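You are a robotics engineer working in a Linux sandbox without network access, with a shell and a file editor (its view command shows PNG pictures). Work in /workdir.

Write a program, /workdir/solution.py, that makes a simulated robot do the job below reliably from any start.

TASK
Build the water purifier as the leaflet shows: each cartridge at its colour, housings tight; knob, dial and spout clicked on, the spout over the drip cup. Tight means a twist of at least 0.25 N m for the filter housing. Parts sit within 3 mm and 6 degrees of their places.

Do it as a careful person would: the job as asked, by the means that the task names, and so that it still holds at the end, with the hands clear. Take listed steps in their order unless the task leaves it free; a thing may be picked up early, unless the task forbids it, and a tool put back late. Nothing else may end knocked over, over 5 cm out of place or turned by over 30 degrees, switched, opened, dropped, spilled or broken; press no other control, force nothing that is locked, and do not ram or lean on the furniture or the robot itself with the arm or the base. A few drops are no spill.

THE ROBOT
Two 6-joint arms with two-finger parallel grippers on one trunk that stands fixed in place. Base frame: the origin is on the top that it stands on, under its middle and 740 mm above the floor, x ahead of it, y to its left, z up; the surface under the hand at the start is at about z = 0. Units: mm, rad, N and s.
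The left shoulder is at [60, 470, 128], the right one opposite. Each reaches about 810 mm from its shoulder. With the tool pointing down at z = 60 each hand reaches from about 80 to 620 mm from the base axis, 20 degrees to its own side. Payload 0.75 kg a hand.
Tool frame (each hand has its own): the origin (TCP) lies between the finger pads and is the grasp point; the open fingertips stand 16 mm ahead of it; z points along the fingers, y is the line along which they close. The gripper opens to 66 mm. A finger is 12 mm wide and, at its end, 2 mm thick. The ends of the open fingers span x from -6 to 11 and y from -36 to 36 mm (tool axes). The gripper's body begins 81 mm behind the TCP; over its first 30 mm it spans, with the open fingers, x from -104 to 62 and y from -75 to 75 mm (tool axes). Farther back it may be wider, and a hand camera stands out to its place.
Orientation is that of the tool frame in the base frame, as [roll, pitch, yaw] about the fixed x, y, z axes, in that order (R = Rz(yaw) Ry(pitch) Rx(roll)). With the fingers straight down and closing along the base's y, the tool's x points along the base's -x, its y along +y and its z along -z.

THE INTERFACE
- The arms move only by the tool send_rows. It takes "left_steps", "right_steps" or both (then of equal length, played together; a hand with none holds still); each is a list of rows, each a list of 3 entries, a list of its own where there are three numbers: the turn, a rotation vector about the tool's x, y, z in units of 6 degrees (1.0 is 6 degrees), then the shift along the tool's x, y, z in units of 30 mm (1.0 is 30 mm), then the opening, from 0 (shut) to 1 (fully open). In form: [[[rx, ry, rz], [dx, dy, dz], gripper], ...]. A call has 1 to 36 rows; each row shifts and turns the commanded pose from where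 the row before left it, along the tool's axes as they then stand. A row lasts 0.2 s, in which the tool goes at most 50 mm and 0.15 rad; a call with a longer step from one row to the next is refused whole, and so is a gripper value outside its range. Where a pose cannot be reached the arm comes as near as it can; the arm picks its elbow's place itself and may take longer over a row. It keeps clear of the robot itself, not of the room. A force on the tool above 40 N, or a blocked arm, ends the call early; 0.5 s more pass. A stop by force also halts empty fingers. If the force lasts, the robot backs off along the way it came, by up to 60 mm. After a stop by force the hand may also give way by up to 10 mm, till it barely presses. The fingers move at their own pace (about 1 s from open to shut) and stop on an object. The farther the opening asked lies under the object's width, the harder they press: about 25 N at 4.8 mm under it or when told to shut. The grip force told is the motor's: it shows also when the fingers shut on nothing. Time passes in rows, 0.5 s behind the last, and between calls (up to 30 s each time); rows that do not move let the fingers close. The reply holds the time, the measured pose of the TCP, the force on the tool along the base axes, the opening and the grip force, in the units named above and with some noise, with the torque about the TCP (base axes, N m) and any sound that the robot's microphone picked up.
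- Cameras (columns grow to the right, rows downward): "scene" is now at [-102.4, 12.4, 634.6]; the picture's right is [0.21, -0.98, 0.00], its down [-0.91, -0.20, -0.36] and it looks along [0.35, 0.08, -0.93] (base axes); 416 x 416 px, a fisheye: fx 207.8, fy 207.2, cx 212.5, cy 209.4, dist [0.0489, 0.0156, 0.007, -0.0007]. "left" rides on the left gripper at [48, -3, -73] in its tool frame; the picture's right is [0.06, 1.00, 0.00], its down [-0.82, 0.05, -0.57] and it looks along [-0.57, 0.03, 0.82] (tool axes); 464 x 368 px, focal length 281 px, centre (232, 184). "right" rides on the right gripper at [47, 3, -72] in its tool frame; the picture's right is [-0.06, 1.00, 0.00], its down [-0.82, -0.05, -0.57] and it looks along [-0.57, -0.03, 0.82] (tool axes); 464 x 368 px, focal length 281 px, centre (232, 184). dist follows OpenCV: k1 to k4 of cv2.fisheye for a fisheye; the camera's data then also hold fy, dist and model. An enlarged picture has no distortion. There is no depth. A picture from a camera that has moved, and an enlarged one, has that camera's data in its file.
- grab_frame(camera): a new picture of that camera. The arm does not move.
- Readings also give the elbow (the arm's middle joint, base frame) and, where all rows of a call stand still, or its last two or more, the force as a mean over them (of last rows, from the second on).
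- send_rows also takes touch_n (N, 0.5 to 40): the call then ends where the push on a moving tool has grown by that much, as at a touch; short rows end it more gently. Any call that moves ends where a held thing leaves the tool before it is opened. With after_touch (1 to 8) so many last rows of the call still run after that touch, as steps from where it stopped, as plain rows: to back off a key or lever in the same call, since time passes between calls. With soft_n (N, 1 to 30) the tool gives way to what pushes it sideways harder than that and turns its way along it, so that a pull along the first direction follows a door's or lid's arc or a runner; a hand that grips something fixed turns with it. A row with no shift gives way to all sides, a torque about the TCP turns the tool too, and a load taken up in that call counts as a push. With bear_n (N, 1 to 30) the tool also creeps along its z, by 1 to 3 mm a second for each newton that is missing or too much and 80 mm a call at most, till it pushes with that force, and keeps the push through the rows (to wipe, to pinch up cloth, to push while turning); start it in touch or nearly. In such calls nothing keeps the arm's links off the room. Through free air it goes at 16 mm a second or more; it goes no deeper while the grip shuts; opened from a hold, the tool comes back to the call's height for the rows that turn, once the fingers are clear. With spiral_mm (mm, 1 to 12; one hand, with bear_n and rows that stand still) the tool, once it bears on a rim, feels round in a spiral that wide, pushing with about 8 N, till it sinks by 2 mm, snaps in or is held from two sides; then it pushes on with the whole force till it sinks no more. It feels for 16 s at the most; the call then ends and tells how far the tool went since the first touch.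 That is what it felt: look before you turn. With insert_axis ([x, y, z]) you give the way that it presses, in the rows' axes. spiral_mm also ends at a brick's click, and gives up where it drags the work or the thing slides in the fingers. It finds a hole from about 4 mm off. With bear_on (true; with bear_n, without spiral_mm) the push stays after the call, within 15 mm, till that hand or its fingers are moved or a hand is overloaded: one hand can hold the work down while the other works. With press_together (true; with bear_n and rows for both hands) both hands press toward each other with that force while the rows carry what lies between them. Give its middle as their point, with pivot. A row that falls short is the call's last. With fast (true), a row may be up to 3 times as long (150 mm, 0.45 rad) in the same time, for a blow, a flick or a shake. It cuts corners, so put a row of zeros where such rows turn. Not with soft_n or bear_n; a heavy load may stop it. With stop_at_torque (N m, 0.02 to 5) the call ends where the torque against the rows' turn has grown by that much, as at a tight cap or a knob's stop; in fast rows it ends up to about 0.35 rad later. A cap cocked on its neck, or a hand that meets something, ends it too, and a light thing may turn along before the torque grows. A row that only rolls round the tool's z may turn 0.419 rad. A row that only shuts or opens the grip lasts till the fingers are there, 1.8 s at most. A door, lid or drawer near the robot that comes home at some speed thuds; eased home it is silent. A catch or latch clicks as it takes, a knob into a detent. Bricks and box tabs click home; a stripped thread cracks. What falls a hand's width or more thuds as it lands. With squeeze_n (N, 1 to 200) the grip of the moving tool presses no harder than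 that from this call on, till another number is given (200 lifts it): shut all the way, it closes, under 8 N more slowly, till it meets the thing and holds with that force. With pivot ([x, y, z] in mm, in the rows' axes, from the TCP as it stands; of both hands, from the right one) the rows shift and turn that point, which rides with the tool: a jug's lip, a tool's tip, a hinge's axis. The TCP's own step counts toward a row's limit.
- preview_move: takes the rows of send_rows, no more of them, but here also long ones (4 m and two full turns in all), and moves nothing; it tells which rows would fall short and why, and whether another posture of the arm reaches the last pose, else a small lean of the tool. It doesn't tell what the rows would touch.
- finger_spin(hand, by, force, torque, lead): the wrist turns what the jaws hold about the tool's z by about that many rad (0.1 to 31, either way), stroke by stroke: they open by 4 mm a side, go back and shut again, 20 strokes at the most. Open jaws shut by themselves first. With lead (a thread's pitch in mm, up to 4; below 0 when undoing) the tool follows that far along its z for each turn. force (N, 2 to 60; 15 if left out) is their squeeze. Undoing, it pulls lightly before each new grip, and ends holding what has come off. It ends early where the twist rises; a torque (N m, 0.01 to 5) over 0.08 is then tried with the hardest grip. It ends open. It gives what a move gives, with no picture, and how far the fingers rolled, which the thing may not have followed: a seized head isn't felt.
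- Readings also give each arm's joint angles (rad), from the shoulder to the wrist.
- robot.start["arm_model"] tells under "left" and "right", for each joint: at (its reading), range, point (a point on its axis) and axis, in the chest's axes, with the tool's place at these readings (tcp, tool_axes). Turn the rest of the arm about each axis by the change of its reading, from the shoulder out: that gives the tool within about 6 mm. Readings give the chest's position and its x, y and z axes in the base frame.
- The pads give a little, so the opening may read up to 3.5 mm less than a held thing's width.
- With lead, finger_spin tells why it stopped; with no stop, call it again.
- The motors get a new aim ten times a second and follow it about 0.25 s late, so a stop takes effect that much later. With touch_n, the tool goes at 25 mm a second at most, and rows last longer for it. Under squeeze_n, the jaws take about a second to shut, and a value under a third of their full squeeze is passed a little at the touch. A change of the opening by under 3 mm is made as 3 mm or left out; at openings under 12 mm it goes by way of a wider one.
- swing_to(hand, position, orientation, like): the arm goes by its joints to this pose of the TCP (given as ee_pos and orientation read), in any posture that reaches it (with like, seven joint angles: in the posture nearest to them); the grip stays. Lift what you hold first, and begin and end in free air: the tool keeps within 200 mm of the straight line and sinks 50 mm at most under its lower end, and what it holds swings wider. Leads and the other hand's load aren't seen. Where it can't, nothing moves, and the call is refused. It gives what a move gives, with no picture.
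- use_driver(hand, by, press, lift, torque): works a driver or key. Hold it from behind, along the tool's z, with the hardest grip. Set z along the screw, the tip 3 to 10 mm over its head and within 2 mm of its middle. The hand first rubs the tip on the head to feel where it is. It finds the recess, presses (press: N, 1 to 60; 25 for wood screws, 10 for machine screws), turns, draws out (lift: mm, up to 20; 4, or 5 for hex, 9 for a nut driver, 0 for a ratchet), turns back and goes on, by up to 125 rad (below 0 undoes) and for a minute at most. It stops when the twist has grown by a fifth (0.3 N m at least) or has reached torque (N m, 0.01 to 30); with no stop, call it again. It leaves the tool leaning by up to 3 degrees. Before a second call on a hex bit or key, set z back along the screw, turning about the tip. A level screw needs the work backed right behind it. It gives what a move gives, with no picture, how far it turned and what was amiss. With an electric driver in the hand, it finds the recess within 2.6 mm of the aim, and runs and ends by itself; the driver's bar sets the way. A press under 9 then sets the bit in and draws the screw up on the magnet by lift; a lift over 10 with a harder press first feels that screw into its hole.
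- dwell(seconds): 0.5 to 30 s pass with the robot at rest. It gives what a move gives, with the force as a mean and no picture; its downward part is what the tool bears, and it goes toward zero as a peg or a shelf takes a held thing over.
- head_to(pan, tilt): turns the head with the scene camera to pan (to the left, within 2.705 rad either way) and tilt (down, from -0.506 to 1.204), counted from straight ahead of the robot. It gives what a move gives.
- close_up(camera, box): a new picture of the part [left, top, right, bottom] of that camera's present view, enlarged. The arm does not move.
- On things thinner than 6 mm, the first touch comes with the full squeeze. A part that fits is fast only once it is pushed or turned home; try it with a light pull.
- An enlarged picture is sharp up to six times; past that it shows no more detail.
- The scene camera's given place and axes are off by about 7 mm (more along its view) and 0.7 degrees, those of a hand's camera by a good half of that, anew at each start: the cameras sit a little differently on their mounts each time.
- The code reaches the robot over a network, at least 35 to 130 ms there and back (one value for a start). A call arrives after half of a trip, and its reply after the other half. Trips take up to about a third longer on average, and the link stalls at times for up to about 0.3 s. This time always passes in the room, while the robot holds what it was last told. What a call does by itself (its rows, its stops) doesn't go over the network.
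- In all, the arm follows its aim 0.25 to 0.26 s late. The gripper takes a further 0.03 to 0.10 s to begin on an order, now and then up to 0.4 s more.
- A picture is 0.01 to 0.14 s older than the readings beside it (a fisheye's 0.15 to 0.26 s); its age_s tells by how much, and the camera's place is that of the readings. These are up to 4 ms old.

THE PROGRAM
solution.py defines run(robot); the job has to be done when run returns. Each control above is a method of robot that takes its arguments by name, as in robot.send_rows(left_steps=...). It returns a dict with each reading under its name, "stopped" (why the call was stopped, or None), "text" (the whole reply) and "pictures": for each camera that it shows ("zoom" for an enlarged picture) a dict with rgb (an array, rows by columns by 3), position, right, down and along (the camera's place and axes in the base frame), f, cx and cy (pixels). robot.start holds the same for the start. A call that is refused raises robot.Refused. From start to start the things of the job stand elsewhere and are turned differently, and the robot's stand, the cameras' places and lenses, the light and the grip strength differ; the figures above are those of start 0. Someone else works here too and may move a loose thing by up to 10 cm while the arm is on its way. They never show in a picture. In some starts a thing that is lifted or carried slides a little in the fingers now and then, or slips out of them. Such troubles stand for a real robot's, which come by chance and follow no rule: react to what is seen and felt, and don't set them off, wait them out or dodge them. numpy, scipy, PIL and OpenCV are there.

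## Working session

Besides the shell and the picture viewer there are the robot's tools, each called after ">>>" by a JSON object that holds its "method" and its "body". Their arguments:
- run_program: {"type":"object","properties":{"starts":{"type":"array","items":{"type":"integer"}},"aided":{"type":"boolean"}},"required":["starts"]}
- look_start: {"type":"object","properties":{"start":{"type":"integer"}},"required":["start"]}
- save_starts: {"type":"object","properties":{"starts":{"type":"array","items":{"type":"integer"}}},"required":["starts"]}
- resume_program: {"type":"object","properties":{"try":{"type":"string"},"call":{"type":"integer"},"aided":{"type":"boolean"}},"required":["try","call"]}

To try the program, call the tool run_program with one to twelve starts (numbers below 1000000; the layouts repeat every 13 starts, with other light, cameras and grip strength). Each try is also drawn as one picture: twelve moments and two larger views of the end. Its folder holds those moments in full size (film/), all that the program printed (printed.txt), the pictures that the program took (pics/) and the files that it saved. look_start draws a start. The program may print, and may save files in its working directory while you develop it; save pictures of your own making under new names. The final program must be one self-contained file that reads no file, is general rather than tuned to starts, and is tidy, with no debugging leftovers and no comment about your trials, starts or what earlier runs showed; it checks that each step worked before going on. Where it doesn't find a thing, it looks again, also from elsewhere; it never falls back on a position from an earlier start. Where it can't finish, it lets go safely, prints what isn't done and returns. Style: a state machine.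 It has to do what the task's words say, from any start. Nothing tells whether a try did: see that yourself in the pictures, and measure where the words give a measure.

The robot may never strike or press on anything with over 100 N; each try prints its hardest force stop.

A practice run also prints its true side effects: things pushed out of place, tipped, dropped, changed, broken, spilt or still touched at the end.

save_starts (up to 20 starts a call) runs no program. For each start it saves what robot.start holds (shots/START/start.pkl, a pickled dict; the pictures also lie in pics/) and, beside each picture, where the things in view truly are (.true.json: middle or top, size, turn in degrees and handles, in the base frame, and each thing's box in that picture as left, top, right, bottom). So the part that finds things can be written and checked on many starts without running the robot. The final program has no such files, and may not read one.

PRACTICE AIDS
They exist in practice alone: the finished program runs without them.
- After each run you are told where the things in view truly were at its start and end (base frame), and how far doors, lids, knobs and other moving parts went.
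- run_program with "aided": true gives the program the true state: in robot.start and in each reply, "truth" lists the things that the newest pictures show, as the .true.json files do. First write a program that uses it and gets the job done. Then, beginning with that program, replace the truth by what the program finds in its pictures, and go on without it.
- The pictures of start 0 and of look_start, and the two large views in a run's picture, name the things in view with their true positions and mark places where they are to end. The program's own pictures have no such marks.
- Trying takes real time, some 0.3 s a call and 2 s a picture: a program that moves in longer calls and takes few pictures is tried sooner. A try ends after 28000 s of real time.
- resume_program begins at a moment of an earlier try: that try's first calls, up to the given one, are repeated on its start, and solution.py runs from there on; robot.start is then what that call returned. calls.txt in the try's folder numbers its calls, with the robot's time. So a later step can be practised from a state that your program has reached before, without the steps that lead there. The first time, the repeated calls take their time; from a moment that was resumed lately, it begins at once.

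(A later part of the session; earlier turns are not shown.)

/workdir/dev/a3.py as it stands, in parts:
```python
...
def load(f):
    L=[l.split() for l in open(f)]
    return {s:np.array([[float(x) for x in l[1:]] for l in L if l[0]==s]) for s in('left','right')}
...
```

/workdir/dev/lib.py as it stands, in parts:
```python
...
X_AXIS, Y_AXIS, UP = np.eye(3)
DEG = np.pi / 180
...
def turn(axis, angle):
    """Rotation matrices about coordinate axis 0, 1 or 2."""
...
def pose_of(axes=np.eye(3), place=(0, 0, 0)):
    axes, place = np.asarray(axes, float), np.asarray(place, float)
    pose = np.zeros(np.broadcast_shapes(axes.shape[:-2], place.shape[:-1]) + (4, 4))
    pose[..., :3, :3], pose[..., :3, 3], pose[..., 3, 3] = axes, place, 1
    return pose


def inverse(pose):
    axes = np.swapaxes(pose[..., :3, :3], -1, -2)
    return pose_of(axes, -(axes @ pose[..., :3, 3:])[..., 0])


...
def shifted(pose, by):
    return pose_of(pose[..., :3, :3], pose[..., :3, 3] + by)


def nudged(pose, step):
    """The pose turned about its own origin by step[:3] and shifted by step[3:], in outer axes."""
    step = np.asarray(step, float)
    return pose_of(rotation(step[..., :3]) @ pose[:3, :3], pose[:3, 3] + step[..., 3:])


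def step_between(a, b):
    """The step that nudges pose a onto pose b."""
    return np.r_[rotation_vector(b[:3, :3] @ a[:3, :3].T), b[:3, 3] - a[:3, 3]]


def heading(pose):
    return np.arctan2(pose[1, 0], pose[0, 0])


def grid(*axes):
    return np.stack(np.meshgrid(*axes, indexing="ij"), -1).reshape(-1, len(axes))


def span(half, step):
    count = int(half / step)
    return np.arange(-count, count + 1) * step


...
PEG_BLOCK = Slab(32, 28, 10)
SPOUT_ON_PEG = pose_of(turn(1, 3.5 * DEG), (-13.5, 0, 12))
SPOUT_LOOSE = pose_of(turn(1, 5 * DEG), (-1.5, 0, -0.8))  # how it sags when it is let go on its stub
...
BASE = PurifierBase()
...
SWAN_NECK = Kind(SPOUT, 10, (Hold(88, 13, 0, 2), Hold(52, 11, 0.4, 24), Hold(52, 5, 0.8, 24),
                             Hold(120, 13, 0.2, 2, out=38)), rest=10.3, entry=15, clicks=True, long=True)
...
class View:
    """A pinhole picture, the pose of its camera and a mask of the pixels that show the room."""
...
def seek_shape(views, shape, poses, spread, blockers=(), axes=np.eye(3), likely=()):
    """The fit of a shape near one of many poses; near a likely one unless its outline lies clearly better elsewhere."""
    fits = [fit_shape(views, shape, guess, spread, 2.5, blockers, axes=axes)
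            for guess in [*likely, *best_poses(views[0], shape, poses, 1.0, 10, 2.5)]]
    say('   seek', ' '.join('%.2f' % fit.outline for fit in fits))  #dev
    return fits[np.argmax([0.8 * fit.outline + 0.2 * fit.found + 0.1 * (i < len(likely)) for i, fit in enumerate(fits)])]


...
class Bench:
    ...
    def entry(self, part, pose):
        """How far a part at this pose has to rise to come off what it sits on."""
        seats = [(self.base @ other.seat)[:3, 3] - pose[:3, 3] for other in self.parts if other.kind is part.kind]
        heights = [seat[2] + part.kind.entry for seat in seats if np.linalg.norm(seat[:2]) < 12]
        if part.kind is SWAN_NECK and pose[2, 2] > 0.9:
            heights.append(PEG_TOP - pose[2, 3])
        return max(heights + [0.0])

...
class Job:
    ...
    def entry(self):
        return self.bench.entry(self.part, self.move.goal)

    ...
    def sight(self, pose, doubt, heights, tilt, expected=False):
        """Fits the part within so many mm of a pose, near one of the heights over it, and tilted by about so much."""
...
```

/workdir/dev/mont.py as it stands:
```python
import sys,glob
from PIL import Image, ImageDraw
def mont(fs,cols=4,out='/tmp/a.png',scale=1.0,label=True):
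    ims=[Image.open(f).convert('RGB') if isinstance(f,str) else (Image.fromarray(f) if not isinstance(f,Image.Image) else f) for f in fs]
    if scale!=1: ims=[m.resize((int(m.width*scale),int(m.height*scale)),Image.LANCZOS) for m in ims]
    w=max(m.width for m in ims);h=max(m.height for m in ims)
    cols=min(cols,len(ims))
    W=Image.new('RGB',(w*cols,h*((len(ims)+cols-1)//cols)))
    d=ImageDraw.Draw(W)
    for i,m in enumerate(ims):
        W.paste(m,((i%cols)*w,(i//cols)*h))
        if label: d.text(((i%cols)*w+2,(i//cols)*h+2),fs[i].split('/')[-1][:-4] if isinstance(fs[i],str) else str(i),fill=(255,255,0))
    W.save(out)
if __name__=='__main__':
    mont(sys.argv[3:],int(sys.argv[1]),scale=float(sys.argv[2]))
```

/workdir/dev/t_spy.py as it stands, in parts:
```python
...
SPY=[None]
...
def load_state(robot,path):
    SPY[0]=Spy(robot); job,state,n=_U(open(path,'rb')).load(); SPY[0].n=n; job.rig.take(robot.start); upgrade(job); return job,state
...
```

```bash
cd /workdir/runs; grep -A2 -- '-- 1019 locate' 046_start71/log.txt | cut -c1-150; for k in 64 65 67 68 69 70 71 72 73; do grep -A8 'PLAN spout [lr]' 046_start$k/log.txt | grep '^PLAN\|^sight\|^grasp' | head -3 | sed 's/.* leans/leans/; s/sight spout found//' | tr -s ' ' | tr '\n' ' ' | cut -c1-250; echo; done;  python3 ../dev/mont.py 3 0.85 046_start71/v1020_sight.jpg 046_start73/v0894_sight.jpg 046_start65/v087[23]_sight.jpg
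```

```text
-- 1019 locate 1589 real 2240
   seek 0.63 0.69 0.60 0.74 0.77 0.73 0.76 0.67 0.80 0.71
sight spout found 0.75/0.80 vis 0.77 [-0.54  0.08  0.46 -6.76 -1.31  0.04] truth [-8.3  3.  -0.2  3.2  4. ]
leans 33 37 from [ 357.6 -273.08 12.14] truth [-2.2 1.8 -0.4 3.6 4. ]  0.78/0.82 vis 0.87 [-0.23 -0.02 3.02 0.81 -0.28 -0.06] truth [-1.4 -0.1 -0.5 3.6 4. ] grasp err 1.0 opening 9.6 force 30.6 shift [-0.38 0.92 0.2 ] 

leans 12 14 from [ 347.17 -151.27 11.89] truth [-1.3 -0.6 -0.6 3.5 4. ]  0.85/0.85 vis 0.49 [ 0.08 0.11 -0.64 1.55 -0.41 0.32] truth [ 0.4 -0.7 -0.2 3.4 4. ] grasp err 0.7 opening 9.6 force 30.3 shift [-0.12 0.02 -0.33] 

leans 3 0 from [ 245.08 -224.07 12.12] truth [ 2.8 -0.4 -0.2 3.3 4. ]  0.73/0.78 vis 0.65 [-0.6 -0.01 1.25 -0.78 -0.04 -0.11] truth [ 1.9 -0.6 -0.4 3.5 4. ] grasp err 0.5 opening 9.6 force 28.9 shift [-0.04 -0.51 -0.4 ] 

leans 47 43 from [ 364.62 -155.99 11.97] truth [ 2.7 1.6 -0.6 3.6 4. ]  0.70/0.73 vis 0.97 [ 0.13 -0.17 1.6 2.35 1.22 -0.39] truth [ 4.7 1.7 -1. 3.7 4. ] grasp err 0.8 opening 8.1 force 32.9 shift [-0.08 0.26 0.72] 

leans 3 0 from [ 298.28 -287.92 12.32] truth [ 4.1 -0.6 0.2 2.9 4. ]  0.73/0.77 vis 0.67 [-0.23 -0.19 1.03 -0.63 0.09 -0.27] truth [ 3.2 -0.9 -0.2 3.2 4. ] grasp err 0.6 opening 9.9 force 26.7 shift [0.79 0.25 0.09] 

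leans 3 0 from [ 356.11 -272. 12.39] truth [-0.3 0.1 -0. 3.3 4. ]  0.76/0.82 vis 0.73 [-0.34 -0.16 1.38 0.89 0.15 -0.17] truth [ 0.4 -0.2 -0.3 3.5 4. ] grasp err 0.5 opening 9.7 force 28.4 shift [1.37 0.55 0.28] 

leans 3 0 from [ 263.08 -271.09 12.08] truth [-1.7 4. -0.3 3.3 4. ]  0.75/0.80 vis 0.77 [-0.54 0.08 0.46 -6.76 -1.31 0.04] truth [-8.3 3. -0.2 3.2 4. ] grasp err 0.8 opening 6.3 force 29.7 shift [-0.32 0.11 0.2 ] 

leans 27 31 from [ 349.36 -154.76 11.74] truth [-1.9 0.6 -0.8 3.5 4. ]  0.67/0.68 vis 0.85 [ 0.36 -0.12 -2.83 1.81 -1.74 -0.12] truth [ 0.4 0.1 -0.9 3.6 4. ] grasp err 0.9 opening 9.6 force 33.0 shift [ 0.11 1.84 -0.07] 

leans 30 28 from [ 278.61 -172.78 11.76] truth [ 1.4 1.9 -0.8 3.5 4. ]  0.58/0.60 vis 0.94 [-0.48 0.16 -1.64 2.09 -3.41 -0.33] truth [ 4.1 -0.1 -1.1 3.6 4. ] grasp err 0.6 opening 9.6 force 33.2 shift [ 0.83 -1.01 4.11] 
```

View /tmp/a.png

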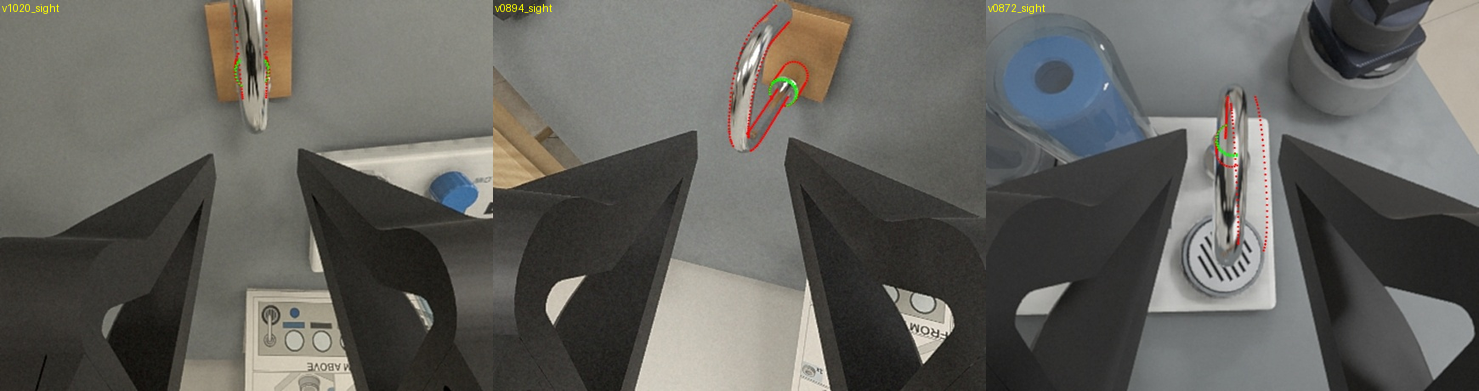

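```bash
cd /workdir/runs; F() { grep -v 'search\|^left\|^right\|^head\|seek\|^screw\|^twist' 046_start$1/log.txt | cut -c1-165| grep -v '^-- .* \(choose\|approach\|bring\|release\|lift\|grasp\|survey\|retreat\|align\)'; }; for k in 69 71 72; do echo == $k; F $k | grep -B9 -A9 -m1 'does not sit right'; done; echo; grep -h '^PLAN\|^grasp err' 046_start*/log.txt | awk '/^PLAN/{n=$2" "$3} /^grasp/{o[n]=o[n]" "$5} END{for(k in o) print k, o[k]}' | cut -c1-260
```

```text
== 69
sight sealing ring 1 found 0.95/0.95 vis 0.88 [-0.22  0.22 -0.01  3.36  1.93  0.19] truth [ 6.8 -0.9 -0.3  0.3  0. ]
grasp err 0.9 opening 4.9 force 27.5 shift [-0.76  1.27 -0.09]
grip 0.97/0.97 vis 0.55 [-0.16  0.07 -1.08 -1.44  0.61  0.39] opening 4.9 truth [ 6.6 -0.1  0.5  0.5  0. ] before [ 4.5 -0.5  0.7  0.5  0. ]
base found 0.94 vis 0.13 [-0.08  0.03  0.06  1.9  -1.14  0.93] sd [0.08 0.2  0.3 ]
grip 0.99/0.99 vis 0.56 [1.32 4.78 0.03 0.23 0.07 0.38] opening 4.6 truth [ 3.3 -1.1 -0.   4.9  5. ] before [ 3.3 -1.3 -0.3  0.1  5. ]
-- 79 hook_ring 164 real 254
hook 0.8378769028444524 [ 0.11  1.31 10.06] [-3.8, -1.4, -1.7] side [0.82 0.57 0.  ]
-- 84 inspect 178 real 267
sight sealing ring 1 found 0.98/0.98 vis 0.50 [16.5  -8.82  0.24 -1.36  0.19  8.08] truth [ 2.1 -1.  -0.6 18.6 19. ]
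TROUBLE inspect the sealing ring 1 does not sit right
TRUTH sealing ring 1 [-114.   33.] z[25.0, 51.0] tilt 19 yaw -36 base [368.0, -38.0, 28.0] -89.0
-- 98 plan 187 real 285
PLAN sealing ring 1 right merit -0.07 (array([ 210., -220.]), np.float64(0.0)) leans 39 24 from [391.29  80.51  35.02] truth [ 2.1 -1.  -0.6 18.6 19. ]
-- 100 locate 198 real 295
sight sealing ring 1 found 0.92/0.92 vis 0.54 [ 0.51 -0.37 -0.07 -1.06  0.15 -0.63] truth [ 1.1 -0.9 -1.3 19.2 19. ]
-- 102 plan 198 real 297
PLAN sealing ring 1 left merit -4.01 seat leans 16 8 from [390.23  80.65  34.39] truth [ 1.1 -0.9 -1.3 19.2 19. ]
-- 105 locate 211 real 307
sight sealing ring 1 found 0.96/0.96 vis 0.51 [-0.36  0.1  -0.05  2.21 -0.03  0.26] truth [ 3.3 -0.9 -1.  18.9 19. ]
== 71
sight sealing ring 1 found 0.94/0.94 vis 0.78 [ 0.01  0.2  -0.01  1.2   0.98 -0.05] truth [ 0.5  0.4 -0.6  0.2  0. ]
grasp err 0.9 opening 4.9 force 29.7 shift [0.04 0.28 0.17]
grip 0.96/0.96 vis 0.52 [-2.2   0.98  0.73 -2.41 -0.42  0.25] opening 4.9 truth [0.9 0.3 0.1 2.5 2. ] before [-0.8  2.3 -1.1  0.2  2. ]
base found 0.92 vis 0.15 [-0.05  0.05  0.11  0.86  0.55  0.37] sd [0.09 0.1  0.2 ]
grip 0.99/0.99 vis 0.52 [ 0.41 -0.85  0.1  -0.25 -0.28 -0.34] opening 4.9 truth [ 1.6  0.2 -0.3  1.2  2. ] before [ 1.6  0.6 -0.5  0.3  2. ]
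-- 79 hook_ring 164 real 262
hook 0.29486488054188903 [-0.45 -0.   11.58] [3.8, 1.2, 3.1] side [-0.66 -0.75  0.  ]
-- 86 inspect 179 real 276
sight sealing ring 1 found 0.93/0.93 vis 0.57 [-10.17  20.28   1.7    1.43  -0.1    9.82] truth [ 1.8 -0.4 -0.5 22.8 23. ]
TROUBLE inspect the sealing ring 1 does not sit right
TRUTH sealing ring 1 [-116.   37.] z[21.0, 57.0] tilt 23 yaw -14 base [387.0, -44.0, 28.0] -82.0
-- 100 plan 188 real 293
PLAN sealing ring 1 left merit 0.02 (array([250., 380.]), np.float64(0.0)) leans 45 24 from [406.89  72.88  36.19] truth [ 1.8 -0.4 -0.5 22.8 23. ]
-- 102 locate 199 real 301
sight sealing ring 1 found 0.91/0.91 vis 0.63 [-0.07  0.18 -0.01 -0.82  0.46  1.36] truth [ 1.   0.1  0.9 23.  23. ]
grasp err 2.1 opening 4.0 force 30.0 shift [ 2.17 -0.12 -0.78]
grip 1.00/1.00 vis 0.38 [ -2.76 -13.01  -1.91  -2.12   0.65   0.58] opening 3.8 truth [ 0.7  0.4 -0.3 16.1 17. ] before [ 0.9 -1.9  2.6 22.1 17. ]
grip 1.00/1.00 vis 0.44 [-0.43 -4.85 -0.07  0.35  0.09 -0.63] opening 3.8 truth [-1.3  1.4  1.1  4.8  5. ] before [-1.7  1.1  0.2  0.2  5. ]
-- 121 set_down 219 real 325
== 72
sight sealing ring 3 found 0.94/0.94 vis 0.59 [ 0.12  0.18  0.01 -5.14 -0.85 -0.36] truth [-0.4 -2.4 -1.   0.3  0. ]
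grasp err 0.8 opening 4.6 force 33.1 shift [ 0.26 -1.31  0.91]
grip 0.95/0.95 vis 0.54 [-0.35  0.97  1.38  2.1   0.83  0.15] opening 4.5 truth [ 0.  -2.7 -0.1  0.8  0. ] before [ 2.6 -3.8 -0.1  0.2  0. ]
base found 0.85 vis 0.21 [ 0.01  0.04 -0.07 -0.   -0.82  1.23] sd [0.1  0.06 0.2 ]
grip 1.00/1.00 vis 0.54 [-0.19  0.14  0.05  0.09 -0.06 -0.23] opening 4.6 truth [ 0.5 -1.3  0.3  0.2  1. ] before [ 0.6 -1.2  0.2  0.2  1. ]
-- 149 hook_ring 236 real 342
hook 0.2303706737415339 [ 0.01  0.24 11.49] [2.9, -10.4, 1.8] side [-0.22  0.97  0.  ]
-- 155 inspect 250 real 359
sight sealing ring 3 found 0.98/0.98 vis 0.59 [ 21.26 -10.41   0.21  -1.15  -1.62  10.44] truth [-0.7 -1.   1.  23.7 23. ]
TROUBLE inspect the sealing ring 3 does not sit right
TRUTH sealing ring 3 [-116.   35.] z[26.0, 31.0] tilt 0 yaw 65 ; [54. 37.] z[21.0, 58.0] tilt 23 yaw 111 ; [-32.  34.] z[26.0, 31.0] tilt 0 yaw 341 base [265.0, 9.0,
-- 169 plan 260 real 377
PLAN sealing ring 3 right merit 0.46 seat leans 31 8 from [219.83 -34.73  37.67] truth [-0.7 -1.   1.  23.7 23. ]
-- 171 locate 273 real 387
sight sealing ring 3 found 0.96/0.96 vis 0.70 [ 0.14 -0.09 -0.01  0.04 -0.79 -1.  ] truth [-0.7 -1.8 -0.  23.8 23. ]
-- 173 plan 273 real 389
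PLAN sealing ring 3 right merit -0.28 seat leans 38 16 from [219.86 -35.52  36.68] truth [-0.7 -1.8 -0.  23.8 23. ]
-- 175 locate 284 real 400
sight sealing ring 3 found 0.94/0.94 vis 0.69 [ 0.26 -0.55 -0.37 -0.16 -0.01 -0.11] truth [-0.9 -1.8 -0.2 24.3 23. ]

spout left  8.1 9.6 9.6 9.6 9.9 9.6
flow knob  28.9 27.9 28.8 28.6 28.9 27.8 27.8 28.1 28.8 27.7 29.0 28.2
sediment cartridge  38.5 38.1 37.9 38.9 37.7 38.8 38.9 38.4 37.9 38.1
drip grille  45.1 45.0 45.0 45.1 44.9 44.8 44.9 44.8 45.0 45.0 45.0
spout right  9.6 9.6 9.6 8.1 9.9 9.7 6.3 16.0 9.7 9.7 9.6
drip cup  52.9 53.0 53.0 53.0 52.9 52.9 52.8 52.9 52.8 53.0 53.1 52.8 53.1
carbon cartridge  38.1 38.1 39.1 38.1 38.6 39.1 38.2 38.2 38.7 39.0
membrane cartridge  38.9 38.8 39.0 38.9 39.1 38.8 38.0 39.0 38.9 38.7
sealing ring  4.8 4.8 5.2 5.2 4.8 4.7 5.0 4.7 4.6 5.2 5.2 5.0 4.4 5.2 4.8 4.6 4.8 4.6 4.9 4.9 5.3 5.3 5.3 5.2 5.0 4.6 5.0 5.2 4.9 4.0 4.8 5.1 4.9 4.9 4.6 5.1 4.6 3.7 5.1 4.8 4.5
filter housing  52.9 53.3 53.6 53.3 53.3 53.6 52.7 52.7 53.6 53.3 52.8 53.5 53.4 52.9 53.6 52.9 52.9 53.4 53.8 53.4 53.6 53.6 53.6 53.5 53.3 53.5 53.6 53.6 53.2 53.6 53.1 53.4 53.4 53.4 53.1 53.4 53.7
spout collar  34.0 34.1 34.4 34.5 34.2 34.4 34.8 34.7 34.2 34.8
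month dial  38.9 38.1 38.6 39.2 39.1 39.1 39.1 38.6 38.9 38.6 38.1 39.0
```

```bash
cd /workdir/runs; F() { grep -v 'search\|^left\|^right\|^head\|seek\|^screw\|^twist' 046_start$1/log.txt | cut -c1-165| grep -v '^-- .* \(choose\|approach\|bring\|release\|lift\|grasp\|survey\|retreat\|align\)'; }; F 71 | grep -A70 -m1 'PLAN drip grille' | awk '/^centred/{next} {print}' | head -58; for k in 64 65 67 68 69 70 72 73; do F $k | sed -n '/PLAN drip grille/,/PLAN spout collar/p' | grep '^grip\|^down\|^TRUTH\|^tamp' | sed 's/opening.*truth/T/; s/before.*//; s/base .*//' | tr -s ' ' | tr '\n' '|' | cut -c1-330; echo; done
```

```text
PLAN drip grille right merit 1.37 seat leans 24 24 from [175.85 164.75  -0.02] truth [ 3.4  3.3 -0.5  0.   0. ]
-- 814 locate 1345 real 1853
sight drip grille found 0.90/0.87 vis 1.00 [ 0.02  0.13  0.01 -0.07  1.5  -0.61] truth [ 3.3  4.8 -1.1  0.1  0. ]
grasp err 0.8 opening 44.8 force 29.6 shift [ 0.39  0.04 -2.07]
grip 0.87/0.90 vis 0.71 [-0.04 -0.7   0.   -1.65 -0.21 -1.95] opening 44.8 truth [3.8 4.4 0.8 0.6 0. ] before [ 4.1  3.6 -1.6  0.7  0. ]
base found 0.81 vis 0.01 [-0.   -0.    0.    0.12  0.73 -0.01] sd [0.3  0.35 0.57]
grip 0.93/0.95 vis 0.71 [-0.04 -0.09  0.03  0.08  0.15 -1.21] opening 44.8 truth [ 0.2  2.4 -0.8  0.6  0. ] before [ 0.7  2.6 -1.8  0.7  0. ]
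-- 836 insert 1360 real 1884
down to 0 [1.9  1.65 4.48] [-2.3, -2.2, 2.1]
down to 0 [1.92 1.65 4.29] [-2.2, -1.9, 1.9]
down to 0 [0.85 1.38 4.36] [-2.2, -2.0, 2.2]
down to 0 [1.12 1.55 4.35] [-2.9, -1.6, 2.2]
down to 0 [1.14 2.37 4.9 ] [-0.1, 1.0, 0.9]
down to 0 [2.63 2.23 4.95] [-1.0, 0.1, 2.4]
down to 0 [1.42 2.32 4.48] [-2.2, -1.4, 2.1]
down to 0 [1.27 2.04 4.61] [-2.0, -1.8, 4.2]
down to 0 [1.61 0.41 4.46] [-1.9, -1.9, 0.7]
down to 0 [1.73 0.15 4.36] [-1.8, -1.3, 0.9]
down to 0 [-0.33  1.79  4.43] [-2.3, -0.8, 1.3]
down to 0 [0.19 1.51 4.44] [-1.4, -0.2, 1.6]
down to 0 [0.04 1.34 4.83] [-1.3, -3.4, 0.4]
down to 0 [0.34 2.79 4.49] [-2.5, -1.3, 3.5]
down to 0 [1.62 2.29 5.12] [-2.6, -2.4, 2.1]
down to 0 [1.24 1.83 4.61] [-2.7, -2.1, 1.9]
down to 0 [1.57 2.63 4.39] [-0.3, -0.6, 2.5]
down to 0 [1.71 2.39 4.5 ] [2.0, 2.3, 4.7]
down to 0 [2.33 1.06 5.11] [-1.2, -0.7, 2.9]
down to 0 [2.3  1.16 5.18] [1.5, -0.5, 3.4]
down to 0 [0.91 0.12 5.36] [-1.6, -3.0, 3.4]
down to 0 [1.08 1.09 4.69] [0.8, 0.8, 2.0]
down to 0 [1.26 1.71 4.87] [0.8, -0.1, 4.4]
down to 0 [1.32 1.18 4.9 ] [-0.9, -1.3, 2.0]
down to 0 [2.13 2.31 4.66] [0.2, -0.2, 3.5]
down to 0 [2.25 2.45 4.58] [-1.3, -0.8, 3.7]
TROUBLE insert the drip grille does not go on
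-- 899 withdraw 1457 real 2076
grip 1.00/1.00 vis 0.22 [ 0.11  3.38 -0.05  4.4  -0.14  7.59] opening 44.8 truth [-0.1  2.1 -9.5  4.   2. ] before [ 0.6  3.  -0.9  0.6  2. ]
base found 0.94 vis 0.06 [ 0.06  0.07 -0.39  0.35  1.07 -0.63] sd [0.33 0.28 0.45]
grip 0.85/0.90 vis 0.70 [ 0.13 -2.43 -0.06 -3.73  0.08 -7.76] opening 44.8 truth [ 1.1  2.4 -0.6  2.6  3. ] before [ 1.   2.3 -9.1  0.2  3. ]
TROUBLE align the drip grille has slid in the fingers
-- 906 withdraw 1460 real 2082
grip 0.85/0.90 vis 0.70 [-0.01  0.21  0.01  0.4   0.07 -0.19] opening 44.8 truth [ 0.9  2.3 -0.5  2.5  3. ] before [ 1.3  2.6 -0.5  2.7  3. ]
grip 0.88/0.90 vis 0.70 [-0.17  0.13  0.   -0.06 -0.88  0.26] opening 44.8 truth [-1.1  3.8  0.1  0.3  1. ] before [-0.7  3.   0.3  0.2  1. ]
-- 912 set_down 1469 real 2093
down to -2 [1.17 0.39 0.17] [1.2, 1.8, 2.0]
down to -2 [1.24 0.55 0.1 ] [-1.8, -0.7, 0.7]
-- 917 inspect 1479 real 2100
sight drip grille found 0.92/0.91 vis 1.00 [ 0.06  0.4  -0.01  0.44 -0.63 -0.3 ] truth [-1.1  3.7 -0.8  0.4  0. ]
TRUTH drip grille  base [387.0, -43.0, 28.0] -83.0
-- 928 plan 1486 real 2112
PLAN drip grille right merit 2.19 seat leans 8 8 from [ 250.44 -160.63   -0.3 ] truth [-1.1  3.7 -0.8  0.4  0. ]
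-- 930 locate 1494 real 2116
sight drip grille found 0.92/0.91 vis 1.00 [ 0.05 -0.   -0.01  1.2   0.58 -0.93] truth [ 0.1  4.3 -1.7  0.4  0. ]
grasp err 0.9 opening 45.0 force 30.2 shift [ 0.14 -0.37  0.23]
grip 0.97/0.99 vis 0.81 [ 0.05  0.37 -0.01 -0.36 -0.01 -0.81] opening 45.0 truth [ 0.7  4.5 -0.4  0.5  0. ] before [ 0.6  4.3 -1.3  0.4  0. ]
base found 0.92 vis 0.02 [ 0.01  0.   -0.05  0.1   0.87  0.17] sd [0.26 0.33 0.57]
grip 0.89/0.92 vis 0.81 [ 0.21 -0.04 -0.03  0.39  0.02 -0.14] opening 45.0 truth [ 0.6  2.3 -0.7  0.3  1. ] before [ 0.9  2.6 -0.8  0.2  1. ]
grip 0.96/0.99 vis 0.80 [ 0.04 0.01 -0. -0.58 -0.04 -0.15] T [ 1. 0.2 -1.7 0.3 0. ] |grip 0.84/0.95 vis 0.78 [ 0.26 0.82 0.01 -0.11 0.23 -0.69] T [-0.1 -0. -1. 0.8 0. ] |down to 0 [-0.12 -1.24 4.17] [2.3, -2.4, 1.0]|down to 0 [-0.55 0.07 3. ] [-5.1, 6.0, -1.4]|TRUTH drip grille [123. -33.] z[42.0, 51.0] tilt 0 yaw -47 |

grip 0.96/0.99 vis 0.80 [-0.26 0.2 0.08 0.25 0.06 -0.31] T [ 1.7 -2.9 -2.7 0.7 0. ] |grip 0.87/0.92 vis 0.81 [ 0.02 -0.1 -0. -0.06 0.01 -0.27] T [-0.4 -0.5 -1.3 0.4 0. ] |down to 0 [ 0.17 -0.15 1.93] [0.5, -0.9, 0.1]|TRUTH drip grille [125. -35.] z[42.0, 51.0] tilt 0 yaw -329 |

grip 0.92/0.97 vis 0.78 [-0.43 -0.51 0.14 -0.13 -0.6 -0.88] T [ 0.5 -0.9 -1.1 0.9 1. ] |grip 0.82/0.85 vis 0.78 [ 0.19 0.15 -0.05 -0.11 0.37 -0.18] T [ 2.4 0.2 -0.2 0.5 1. ] |down to 0 [0.23 1.36 2.48] [-1.4, -0.2, 0.2]|down to 0 [0.68 1.25 2.28] [-0.6, -0.1, 0.8]|TRUTH drip grille [122. -37.] z[42.0, 51.0] tilt 0 yaw 28 |

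grip 0.95/0.97 vis 0.81 [ 0.07 0.28 0. 0.09 0.09 -0.5 ] T [ 0.5 1.6 -1.3 0.1 0. ] |grip 0.91/0.99 vis 0.81 [-0.17 0.15 0.01 -0.21 0.44 -0.34] T [-0.8 0.2 -0.9 0.5 1. ] |down to 0 [ 0.65 -0.96 2.43] [2.5, -4.2, 1.0]|down to 0 [ 0.57 -0.56 1.73] [1.8, -1.6, 0.1]|TRUTH drip grille [124. -36.] z[42.0, 51.0] tilt 0 yaw -55 |

grip 0.72/0.76 vis 0.73 [-0.08 1.2 0.06 -0.29 -0.08 -0.88] T [-0.9 1.2 -0.7 1.8 1. ] |grip 0.62/0.64 vis 0.78 [-0.54 3.66 0.48 1.8 0.2 2.45] T [ 2.2 -1.1 -1.7 4. 1. ] |down to 0 [-0.47 0.2 0.98] [-0.6, -1.4, -1.0]|TRUTH drip grille [122. -38.] z[42.0, 51.0] tilt 0 yaw 50 |

grip 0.89/0.92 vis 0.77 [-0.04 0.14 0.06 1.45 0.29 -0.51] T [-0.1 -1.8 -1.5 0.6 0. ] |grip 0.72/0.68 vis 0.79 [ 0.27 3.74 -0.27 0.58 -0.25 3.18] T [-0.6 -2.5 -3.2 3.7 0. ] |down to 0 [-0.15 -2. -0.22] [2.4, -6.7, 0.5]|TRUTH drip grille [121. -37.] z[42.0, 51.0] tilt 0 yaw 252 |

grip 0.97/1.00 vis 0.76 [ 0.13 -0.12 -0.06 0.12 -0.01 -1.04] T [-1.6 -1.6 -2.8 0.5 0. ] |grip 0.85/0.93 vis 0.76 [ 0.04 -0.1 -0.02 -0.5 -0.06 -0.18] T [-0.2 0.1 -0.1 0.1 0. ] |down to 0 [-0.96 -0.34 1.89] [0.1, 1.6, 0.7]|TRUTH drip grille [123. -36.] z[42.0, 51.0] tilt 0 yaw 292 |

grip 0.93/0.94 vis 0.83 [-0.22 0.26 0.1 1.72 0. 0.17] T [-3.5 2.9 -1.8 0.3 0. ] |grip 0.84/0.91 vis 0.83 [ 0.02 -0.12 -0.01 -0.16 -0.04 0.06] T [-0.1 -0.9 -1.1 0.1 0. ] |down to 0 [-0.6 -2.19 3.08] [0.2, -0.9, 2.9]|down to 0 [-0.93 -0.67 -0.1 ] [-0.9, 1.2, 2.2]|TRUTH drip grille [122. -33.] z[42.0, 51.0] tilt 0 yaw 327 |
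```

```bash
cd /workdir/dev; cat > off.py <<'EOF'
"""offline replay of saved states and views: from off import *"""
import glob,os,sys,pickle
os.makedirs('/tmp/offw',exist_ok=True); os.chdir('/tmp/offw')
exec(''.join(open(f).read() for f in sorted(glob.glob('/workdir/dev/src/*.py')))+open('/workdir/dev/t_spy.py').read())
LOG=sys.stdout
class _R:
    start={}; Refused=RuntimeError
def state(path):
    return load_state(_R(),path)[0]
def saved_view(path):
    png,f,c,pose,free,truth=pickle.load(open(path,'rb')); rgb=cv2.imdecode(png,1)
    SPY[0].truth=truth
    for t in truth or []:
        if 'base' in t['name']: SPY[0].known['base']=t
    return View(rgb,f,c,pose,np.unpackbits(free)[:rgb.shape[0]*rgb.shape[1]].reshape(rgb.shape[:2]).astype(np.float32))
def after(spath,tag):
    d,n=os.path.dirname(spath),int(os.path.basename(spath)[1:5])
    return [f for f in sorted(glob.glob(d+'/w*_%s.pkl'%tag)) if int(os.path.basename(f)[1:5])>n][0]
EOF
cat > x.py <<'EOF'
from off import *
say=lambda *a:0
for d in sorted(glob.glob('/workdir/runs/046_start*')+glob.glob('/workdir/runs/043_start*')):
    for s in sorted(glob.glob(d+'/s*_locate.pkl'))[-8:]:
        job=state(s); p=job.part
        if p.kind is not SWAN_NECK or not job.bench.entry(p,p.pose): continue
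        v=saved_view(after(s,'sight')); b=job.bench
        stub=np.linalg.norm((b.base@p.seat-p.pose)[:2,3])<12
        shape,pose=(BASE,b.base) if stub else (PEG_BLOCK,b.stands[PEG_BLOCK])
        guesses=nudged(pose,grid([0],[0],span(.04,.02),span(8,1.5),span(8,1.5),[0]))
        blockers=[s_ for o in b.parts if o.pose is not None for s_ in o.solids]
        fit=seek_shape([v],shape,guesses,[.003,.003,.02,3,3,.7],blockers)
        rel=inverse(pose)@p.pose
        if stub: foot=(shifted(pose_of(turn(2,heading(rel)),p.seat[:3,3]),3*UP)@SPOUT_LOOSE)
        else: foot=pose_of(turn(2,heading(rel))@SPOUT_ON_PEG[:3,:3],SPOUT_ON_PEG[:3,3]*(np.sign(-rel[0,3]),1,1))
        exp=fit.pose@foot
        job.close_look=lambda pose:[v]
        f1=job.sight(p.pose,9,[0],.006); f2=job.sight(exp,2.5,[0],.006,expected=True)
        print(d[-11:],os.path.basename(s)[1:5],'stub' if stub else 'peg ','rel',rel[:2,3].round(1),round(heading(rel)/DEG),'sup %.2f %.2f'%(fit.found,fit.visible),step_between(pose,fit.pose)[3:5].round(1),'| old %.2f'%f1.outline,step_between(exp,f1.pose)[2:5]/[DEG,1,1],'| new %.2f'%f2.outline,step_between(exp,f2.pose)[2:5]/[DEG,1,1],flush=True)
EOF
python3 x.py
```

```text
   seek 0.99 1.00 0.75 0.99 0.66 1.00 0.75 0.99 0.73 0.75
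   seek 0.82 0.82 0.82 0.83 0.66 0.82 0.76 0.57 0.64 0.81
sight spout found 0.83/0.83 vis 0.51 [ 0.12  0.09 -0.13  0.19 -1.05  0.23] truth [ 0.5  0.1 -0.3  3.4  4. ]
   seek 0.84 0.83 0.83 0.84 0.43 0.75 0.57 0.50 0.84 0.82 0.42
sight spout found 0.84/0.84 vis 0.50 [ 0.24  0.08 -1.26 -0.17 -1.39  0.28] truth [ 1.2  0.3 -0.2  3.4  4. ]
043_start52 1015 peg  rel [-12.5   0. ] 0 sup 1.00 0.29 [0.2 0.9] | old 0.83 [-1.33 -1.05 -1.98] | new 0.84 [-1.26 -0.17 -1.39]
   seek 0.65 0.79 0.82 0.77 0.58 0.84 0.55 0.56 0.97 0.80
   seek 0.65 0.63 0.64 0.61 0.56 0.66 0.58 0.57 0.59 0.65
sight spout found 0.64/0.65 vis 0.89 [ 0.19 -0.74  0.35  1.15  0.95  0.58] truth [-6.3  1.2  0.7  4.6  4. ]
   seek 0.43 0.42 0.48 0.38 0.49 0.43 0.35 0.37 0.42 0.53 0.44
sight spout found 0.41/0.43 vis 0.93 [ 0.04  0.02  2.33  0.31 -0.89 -0.03] truth [-3.5 -2.  -0.   5.   4. ]
043_start52 1050 stub rel [133.1  37. ] -91 sup 0.65 0.02 [-2.2 -0.5] | old 0.65 [ 0.66 -2.43  2.81] | new 0.43 [ 2.33  0.31 -0.89]
   seek 0.00 0.00 0.00 0.00 0.00 0.00 0.00 0.00 0.00 0.00
   seek 0.66 0.63 0.63 0.60 0.68 0.67 0.62 0.64 0.59 0.63
sight spout found 0.68/0.68 vis 0.46 [-0.13  0.16 -2.22 -0.8  -2.13  0.35] truth [ 1.9  0.7 -0.2  3.6  4. ]
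   seek 0.39 0.49 0.24 0.11 0.46 0.45 0.45 0.39 0.09 0.40 0.35
sight spout found 0.39/0.39 vis 0.51 [0.5  0.08 0.86 0.14 1.11 0.31] truth [-3.5 -6.1 -0.   3.4  4. ]
043_start55 1061 peg  rel [-11.9  -0. ] 0 sup 0.00 0.00 [-7.5 -7.5] | old 0.68 [0.04 5.24 6.3 ] | new 0.39 [0.86 0.14 1.11]
   seek 0.00 0.00 0.00 0.00 0.00 0.00 0.00 0.00 0.00 0.00
   seek 0.71 0.74 0.76 0.73 0.72 0.73 0.70 0.42 0.82 0.82
sight spout found 0.82/0.82 vis 0.54 [ 0.45 -0.05  0.69 -4.79  1.95  0.47] truth [-0.1  4.6 -0.1  3.6  4. ]
   seek 0.24 0.19 0.50 0.29 0.43 0.25 0.44 0.40 0.46 0.37 0.43
sight spout found 0.50/0.50 vis 0.50 [-0.1   0.51  5.67  2.33  2.39  0.56] truth [ 1.3 -4.6  0.4  3.1  4. ]
043_start62 0749 peg  rel [-12.1   0.1] 0 sup 0.00 0.00 [-7.5 -7.5] | old 0.82 [ 2.96  1.38 10.05] | new 0.50 [5.67 2.33 2.39]
   seek 0.98 0.98 0.98 0.98 0.98 0.86 0.99 0.98 0.84 0.59
   seek 0.81 0.73 0.81 0.82 0.81 0.81 0.80 0.78 0.80 0.74
sight spout found 0.78/0.82 vis 0.87 [-0.23 -0.02  3.02  0.81 -0.28 -0.06] truth [-1.4 -0.1 -0.5  3.6  4. ]
   seek 0.72 0.81 0.74 0.81 0.74 0.74 0.75 0.44 0.73 0.73 0.74
sight spout found 0.69/0.72 vis 0.85 [ 0.34  0.01  0.74 -0.84 -0.22  0.14] truth [-1.3  1.3 -0.8  3.6  4. ]
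046_start64 0868 peg  rel [-12.2   0.1] -3 sup 0.99 0.45 [0.5 0.1] | old 0.82 [ 3.36 -0.94 -0.4 ] | new 0.72 [ 0.74 -0.84 -0.22]
   seek 1.00 0.98 0.70 0.65 0.69 1.00 0.40 0.69 0.64 0.70
   seek 0.84 0.85 0.84 0.84 0.85 0.85 0.64 0.81 0.61 0.81
sight spout found 0.85/0.85 vis 0.49 [ 0.08  0.11 -0.64  1.55 -0.41  0.32] truth [ 0.4 -0.7 -0.2  3.4  4. ]
   seek 0.85 0.81 0.83 0.84 0.76 0.84 0.82 0.61 0.81 0.81 0.53
sight spout found 0.85/0.85 vis 0.49 [ 0.1   0.15 -1.94  0.31 -0.91  0.31] truth [ 0.7 -0.6 -0.1  3.4  4. ]
046_start65 0831 peg  rel [-12.6  -0.1] 1 sup 1.00 0.29 [0.8 0.8] | old 0.85 [-1.96 -0.12 -1.27] | new 0.85 [-1.94  0.31 -0.91]
   seek 0.39 1.00 0.00 0.56 0.50 0.00 0.00 0.00 0.40 0.36
   seek 0.54 0.68 0.56 0.64 0.68 0.66 0.64 0.61 0.66 0.62
sight spout found 0.64/0.68 vis 0.87 [ 0.22  0.59  5.11 -3.27 -1.71  0.09] truth [-6.5 -1.2 -0.1  5.   4. ]
   seek 0.68 0.66 0.68 0.68 0.66 0.55 0.68 0.69 0.64 0.54 0.68
sight spout found 0.65/0.68 vis 0.90 [ 0.21  0.55 -0.92 -1.47  0.38  0.03] truth [-1.2 -0.8  0.3  5.1  4. ]
046_start65 0871 stub rel [128.2  37.3] -93 sup 1.00 0.02 [-1.2  0.1] | old 0.68 [ 4.82 -3.42 -1.53] | new 0.68 [-0.92 -1.47  0.38]
   seek 0.47 0.41 0.29 0.48 0.56 0.23 0.15 0.10 0.32 0.19
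   seek 0.54 0.40 0.53 0.54 0.54 0.51 0.33 0.41 0.34 0.49
sight spout found 0.53/0.54 vis 0.71 [-0.73  0.18  2.01  3.69  0.1  -0.76] truth [ 3.1 -2.9 -0.4  5.   4. ]
   seek 0.27 0.29 0.28 0.29 0.28 0.35 0.35 0.34 0.29 0.28 0.24
sight spout found 0.27/0.27 vis 0.80 [0.13 0.64 0.08 0.33 1.79 0.16] truth [-10.    0.2   0.8   4.4   4. ]
046_start65 1135 stub rel [125.3  37.6] -2 sup 0.47 0.06 [-10.    6.8] | old 0.54 [-0.9  13.64 -2.47] | new 0.27 [0.08 0.33 1.79]
   seek 0.99 0.99 0.68 0.69 0.99 0.97 0.74 0.99 0.99 0.99
   seek 0.59 0.58 0.57 0.60 0.49 0.50 0.51 0.47 0.55 0.53
sight spout found 0.61/0.60 vis 0.94 [ 0.31 -0.07  0.09  0.1  -0.3  -0.11] truth [ 1.2 -3.4  0.1  4.6  5. ]
   seek 0.54 0.59 0.49 0.54 0.50 0.54 0.44 0.46 0.33 0.54 0.47
sight spout found 0.57/0.54 vis 0.93 [-0.05  0.02 -2.63 -2.34 -1.49 -0.09] truth [ 3.2 -2.2 -0.1  5.1  5. ]
046_start65 1168 stub rel [125.8  38.2] -60 sup 0.99 0.15 [ 1.8 -0.5] | old 0.60 [ 0.24 -2.06 -1.98] | new 0.54 [-2.63 -2.34 -1.49]
   seek 0.00 0.00 0.43 0.39 0.00 0.50 0.41 0.00 0.39 0.00
   seek 0.55 0.54 0.70 0.71 0.64 0.73 0.56 0.71 0.63 0.70
sight spout found 0.71/0.73 vis 0.91 [ 0.62  1.26 -1.8  -4.29  3.36 -0.07] truth [-1.9  0.2  0.7  5.   4. ]
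   seek 0.50 0.65 0.66 0.67 0.57 0.45 0.49 0.42 0.60 0.44 0.50
sight spout found 0.65/0.67 vis 1.00 [ 0.13  0.71  0.5  -3.29  2.42 -0.04] truth [2.6 9.1 0.1 5.2 4. ]
046_start65 1199 stub rel [127.3  37.3] -91 sup 0.50 0.04 [3.6 7.1] | old 0.73 [-1.14 -8.62 -5.8 ] | new 0.67 [ 0.5  -3.29  2.42]
   seek 0.91 0.99 0.91 0.90 0.99 0.91 0.99 0.99 0.85 0.84
   seek 0.78 0.74 0.77 0.65 0.73 0.51 0.57 0.54 0.59 0.76
sight spout found 0.73/0.78 vis 0.65 [-0.6  -0.01  1.25 -0.78 -0.04 -0.11] truth [ 1.9 -0.6 -0.4  3.5  4. ]
   seek 0.67 0.71 0.64 0.69 0.64 0.58 0.67 0.72 0.51 0.70 0.59
sight spout found 0.65/0.67 vis 0.71 [-0.81 -0.11  1.26  0.3  -0.49 -0.27] truth [ 4.2 -0.6 -0.2  3.7  4. ]
046_start67 0822 peg  rel [-12.5  -0.1] -1 sup 0.99 0.56 [0.6 0.8] | old 0.78 [ 1.21 -2.34 -0.64] | new 0.67 [ 1.26  0.3  -0.49]
   seek 1.00 1.00 0.99 1.00 0.88 1.00 0.98 1.00 0.87 0.82
   seek 0.70 0.71 0.67 0.73 0.72 0.71 0.68 0.71 0.42 0.73
sight spout found 0.70/0.73 vis 0.97 [ 0.13 -0.17  1.6   2.35  1.22 -0.39] truth [ 4.7  1.7 -1.   3.7  4. ]
   seek 0.71 0.66 0.70 0.64 0.70 0.66 0.71 0.41 0.53 0.53 0.72
sight spout found 0.70/0.71 vis 0.99 [ 0.11 -0.39  0.92 -1.47  2.55 -0.73] truth [-0.   3.  -0.8  4.   4. ]
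046_start68 0861 peg  rel [-12.1  -0.4] 1 sup 0.94 0.52 [-1.8  0.7] | old 0.73 [1.97 2.92 1.3 ] | new 0.71 [ 0.92 -1.47  2.55]
   seek 0.92 0.99 0.92 0.99 0.91 0.98 0.92 0.99 0.99 0.53
   seek 0.77 0.67 0.76 0.47 0.51 0.55 0.60 0.51 0.47 0.61
sight spout found 0.73/0.77 vis 0.67 [-0.23 -0.19  1.03 -0.63  0.09 -0.27] truth [ 3.2 -0.9 -0.2  3.2  4. ]
   seek 0.75 0.75 0.66 0.62 0.58 0.69 0.68 0.74 0.49 0.68 0.49
sight spout found 0.72/0.75 vis 0.71 [-0.43 -0.25  0.6  -2.08 -0.51 -0.32] truth [ 2.9 -0.6  0.   3.8  4. ]
046_start69 0825 peg  rel [-12.1  -0.1] -1 sup 0.99 0.55 [0.5 1. ] | old 0.77 [ 1.3  -2.51 -0.6 ] | new 0.75 [ 0.6  -2.08 -0.51]
   seek 0.92 0.99 0.93 0.92 0.99 0.98 0.99 0.93 0.92 0.99
   seek 0.74 0.61 0.82 0.75 0.68 0.60 0.48 0.56 0.53 0.58
sight spout found 0.76/0.82 vis 0.73 [-0.34 -0.16  1.38  0.89  0.15 -0.17] truth [ 0.4 -0.2 -0.3  3.5  4. ]
   seek 0.75 0.75 0.58 0.64 0.77 0.56 0.75 0.65 0.60 0.52 0.52
sight spout found 0.72/0.75 vis 0.71 [-0.55 -0.17  0.8  -2.01 -0.7  -0.23] truth [-1.8 -0.4 -0.   3.8  4. ]
046_start70 0863 peg  rel [-12.2  -0.2] -1 sup 0.99 0.59 [-0.4  0.4] | old 0.82 [ 1.32  0.   -0.08] | new 0.75 [ 0.8  -2.01 -0.7 ]
   seek 0.99 0.99 0.85 0.99 0.85 0.99 0.98 0.99 0.85 0.85
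   seek 0.63 0.69 0.60 0.74 0.77 0.73 0.76 0.67 0.80 0.71
sight spout found 0.75/0.80 vis 0.77 [-0.54  0.08  0.46 -6.76 -1.31  0.04] truth [-8.3  3.  -0.2  3.2  4. ]
   seek 0.74 0.73 0.63 0.69 0.73 0.72 0.54 0.72 0.66 0.56 0.63
sight spout found 0.70/0.74 vis 0.81 [-0.67 -0.21  1.23 -1.11 -0.96 -0.11] truth [-1.8  3.3  0.3  3.8  4. ]
046_start71 1019 peg  rel [12.   0.4] 179 sup 0.99 0.65 [-0.1  0.4] | old 0.80 [ 0.54 -8.16 -1.49] | new 0.74 [ 1.23 -1.11 -0.96]
   seek 0.98 0.98 0.98 0.83 0.75 0.98 0.98 0.98 0.75 0.79
   seek 0.52 0.54 0.48 0.60 0.54 0.51 0.62 0.49 0.50 0.53
sight spout found 0.59/0.62 vis 1.00 [ 1.11  0.5  -5.22 -0.48  1.23  0.01] truth [1.9 0.1 0.3 4.9 4. ]
   seek 0.56 0.52 0.56 0.57 0.51 0.57 0.48 0.54 0.58 0.38 0.41
sight spout found 0.54/0.56 vis 1.00 [ 0.85  0.17  1.27  1.02  0.34 -0.02] truth [0.5 3.7 1.2 4.9 4. ]
046_start71 1118 stub rel [127.6  34.7] 102 sup 0.97 0.15 [0.3 0.6] | old 0.62 [-4.8   1.32  0.81] | new 0.56 [1.27 1.02 0.34]
   seek 0.97 0.96 0.96 0.97 0.97 0.86 0.97 0.86 0.59 0.59
   seek 0.68 0.66 0.67 0.67 0.67 0.66 0.65 0.54 0.68 0.58
sight spout found 0.67/0.68 vis 0.85 [ 0.36 -0.12 -2.83  1.81 -1.74 -0.12] truth [ 0.4  0.1 -0.9  3.6  4. ]
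   seek 0.67 0.67 0.68 0.66 0.66 0.67 0.68 0.65 0.64 0.64 0.67
sight spout found 0.67/0.67 vis 0.85 [ 0.75 -0.28 -2.71 -0.18 -0.05 -0.07] truth [ 0.5  0.  -0.9  3.6  4. ]
046_start72 0939 peg  rel [-12.1  -0.6] 1 sup 0.97 0.44 [ 1.  -0.7] | old 0.68 [-2.71 -0.32  0.04] | new 0.67 [-2.71 -0.18 -0.05]
   seek 0.97 0.97 0.44 0.96 0.40 0.94 0.47 0.95 0.43 0.96
   seek 0.59 0.60 0.58 0.60 0.60 0.49 0.41 0.59 0.44 0.37
sight spout found 0.58/0.60 vis 0.94 [-0.48  0.16 -1.64  2.09 -3.41 -0.33] truth [ 4.1 -0.1 -1.1  3.6  4. ]
   seek 0.57 0.58 0.58 0.48 0.35 0.59 0.33 0.48 0.58 0.31 0.45
sight spout found 0.56/0.57 vis 1.00 [-0.12  0.46 -1.76 -0.81  0.26 -0.02] truth [ 2.7  1.3 -0.2  3.1  4. ]
046_start73 0893 peg  rel [-13.2  -1.1] 2 sup 0.98 0.62 [ 1.3 -0.8] | old 0.60 [-1.5   1.01 -1.46] | new 0.57 [-1.76 -0.81  0.26]
```

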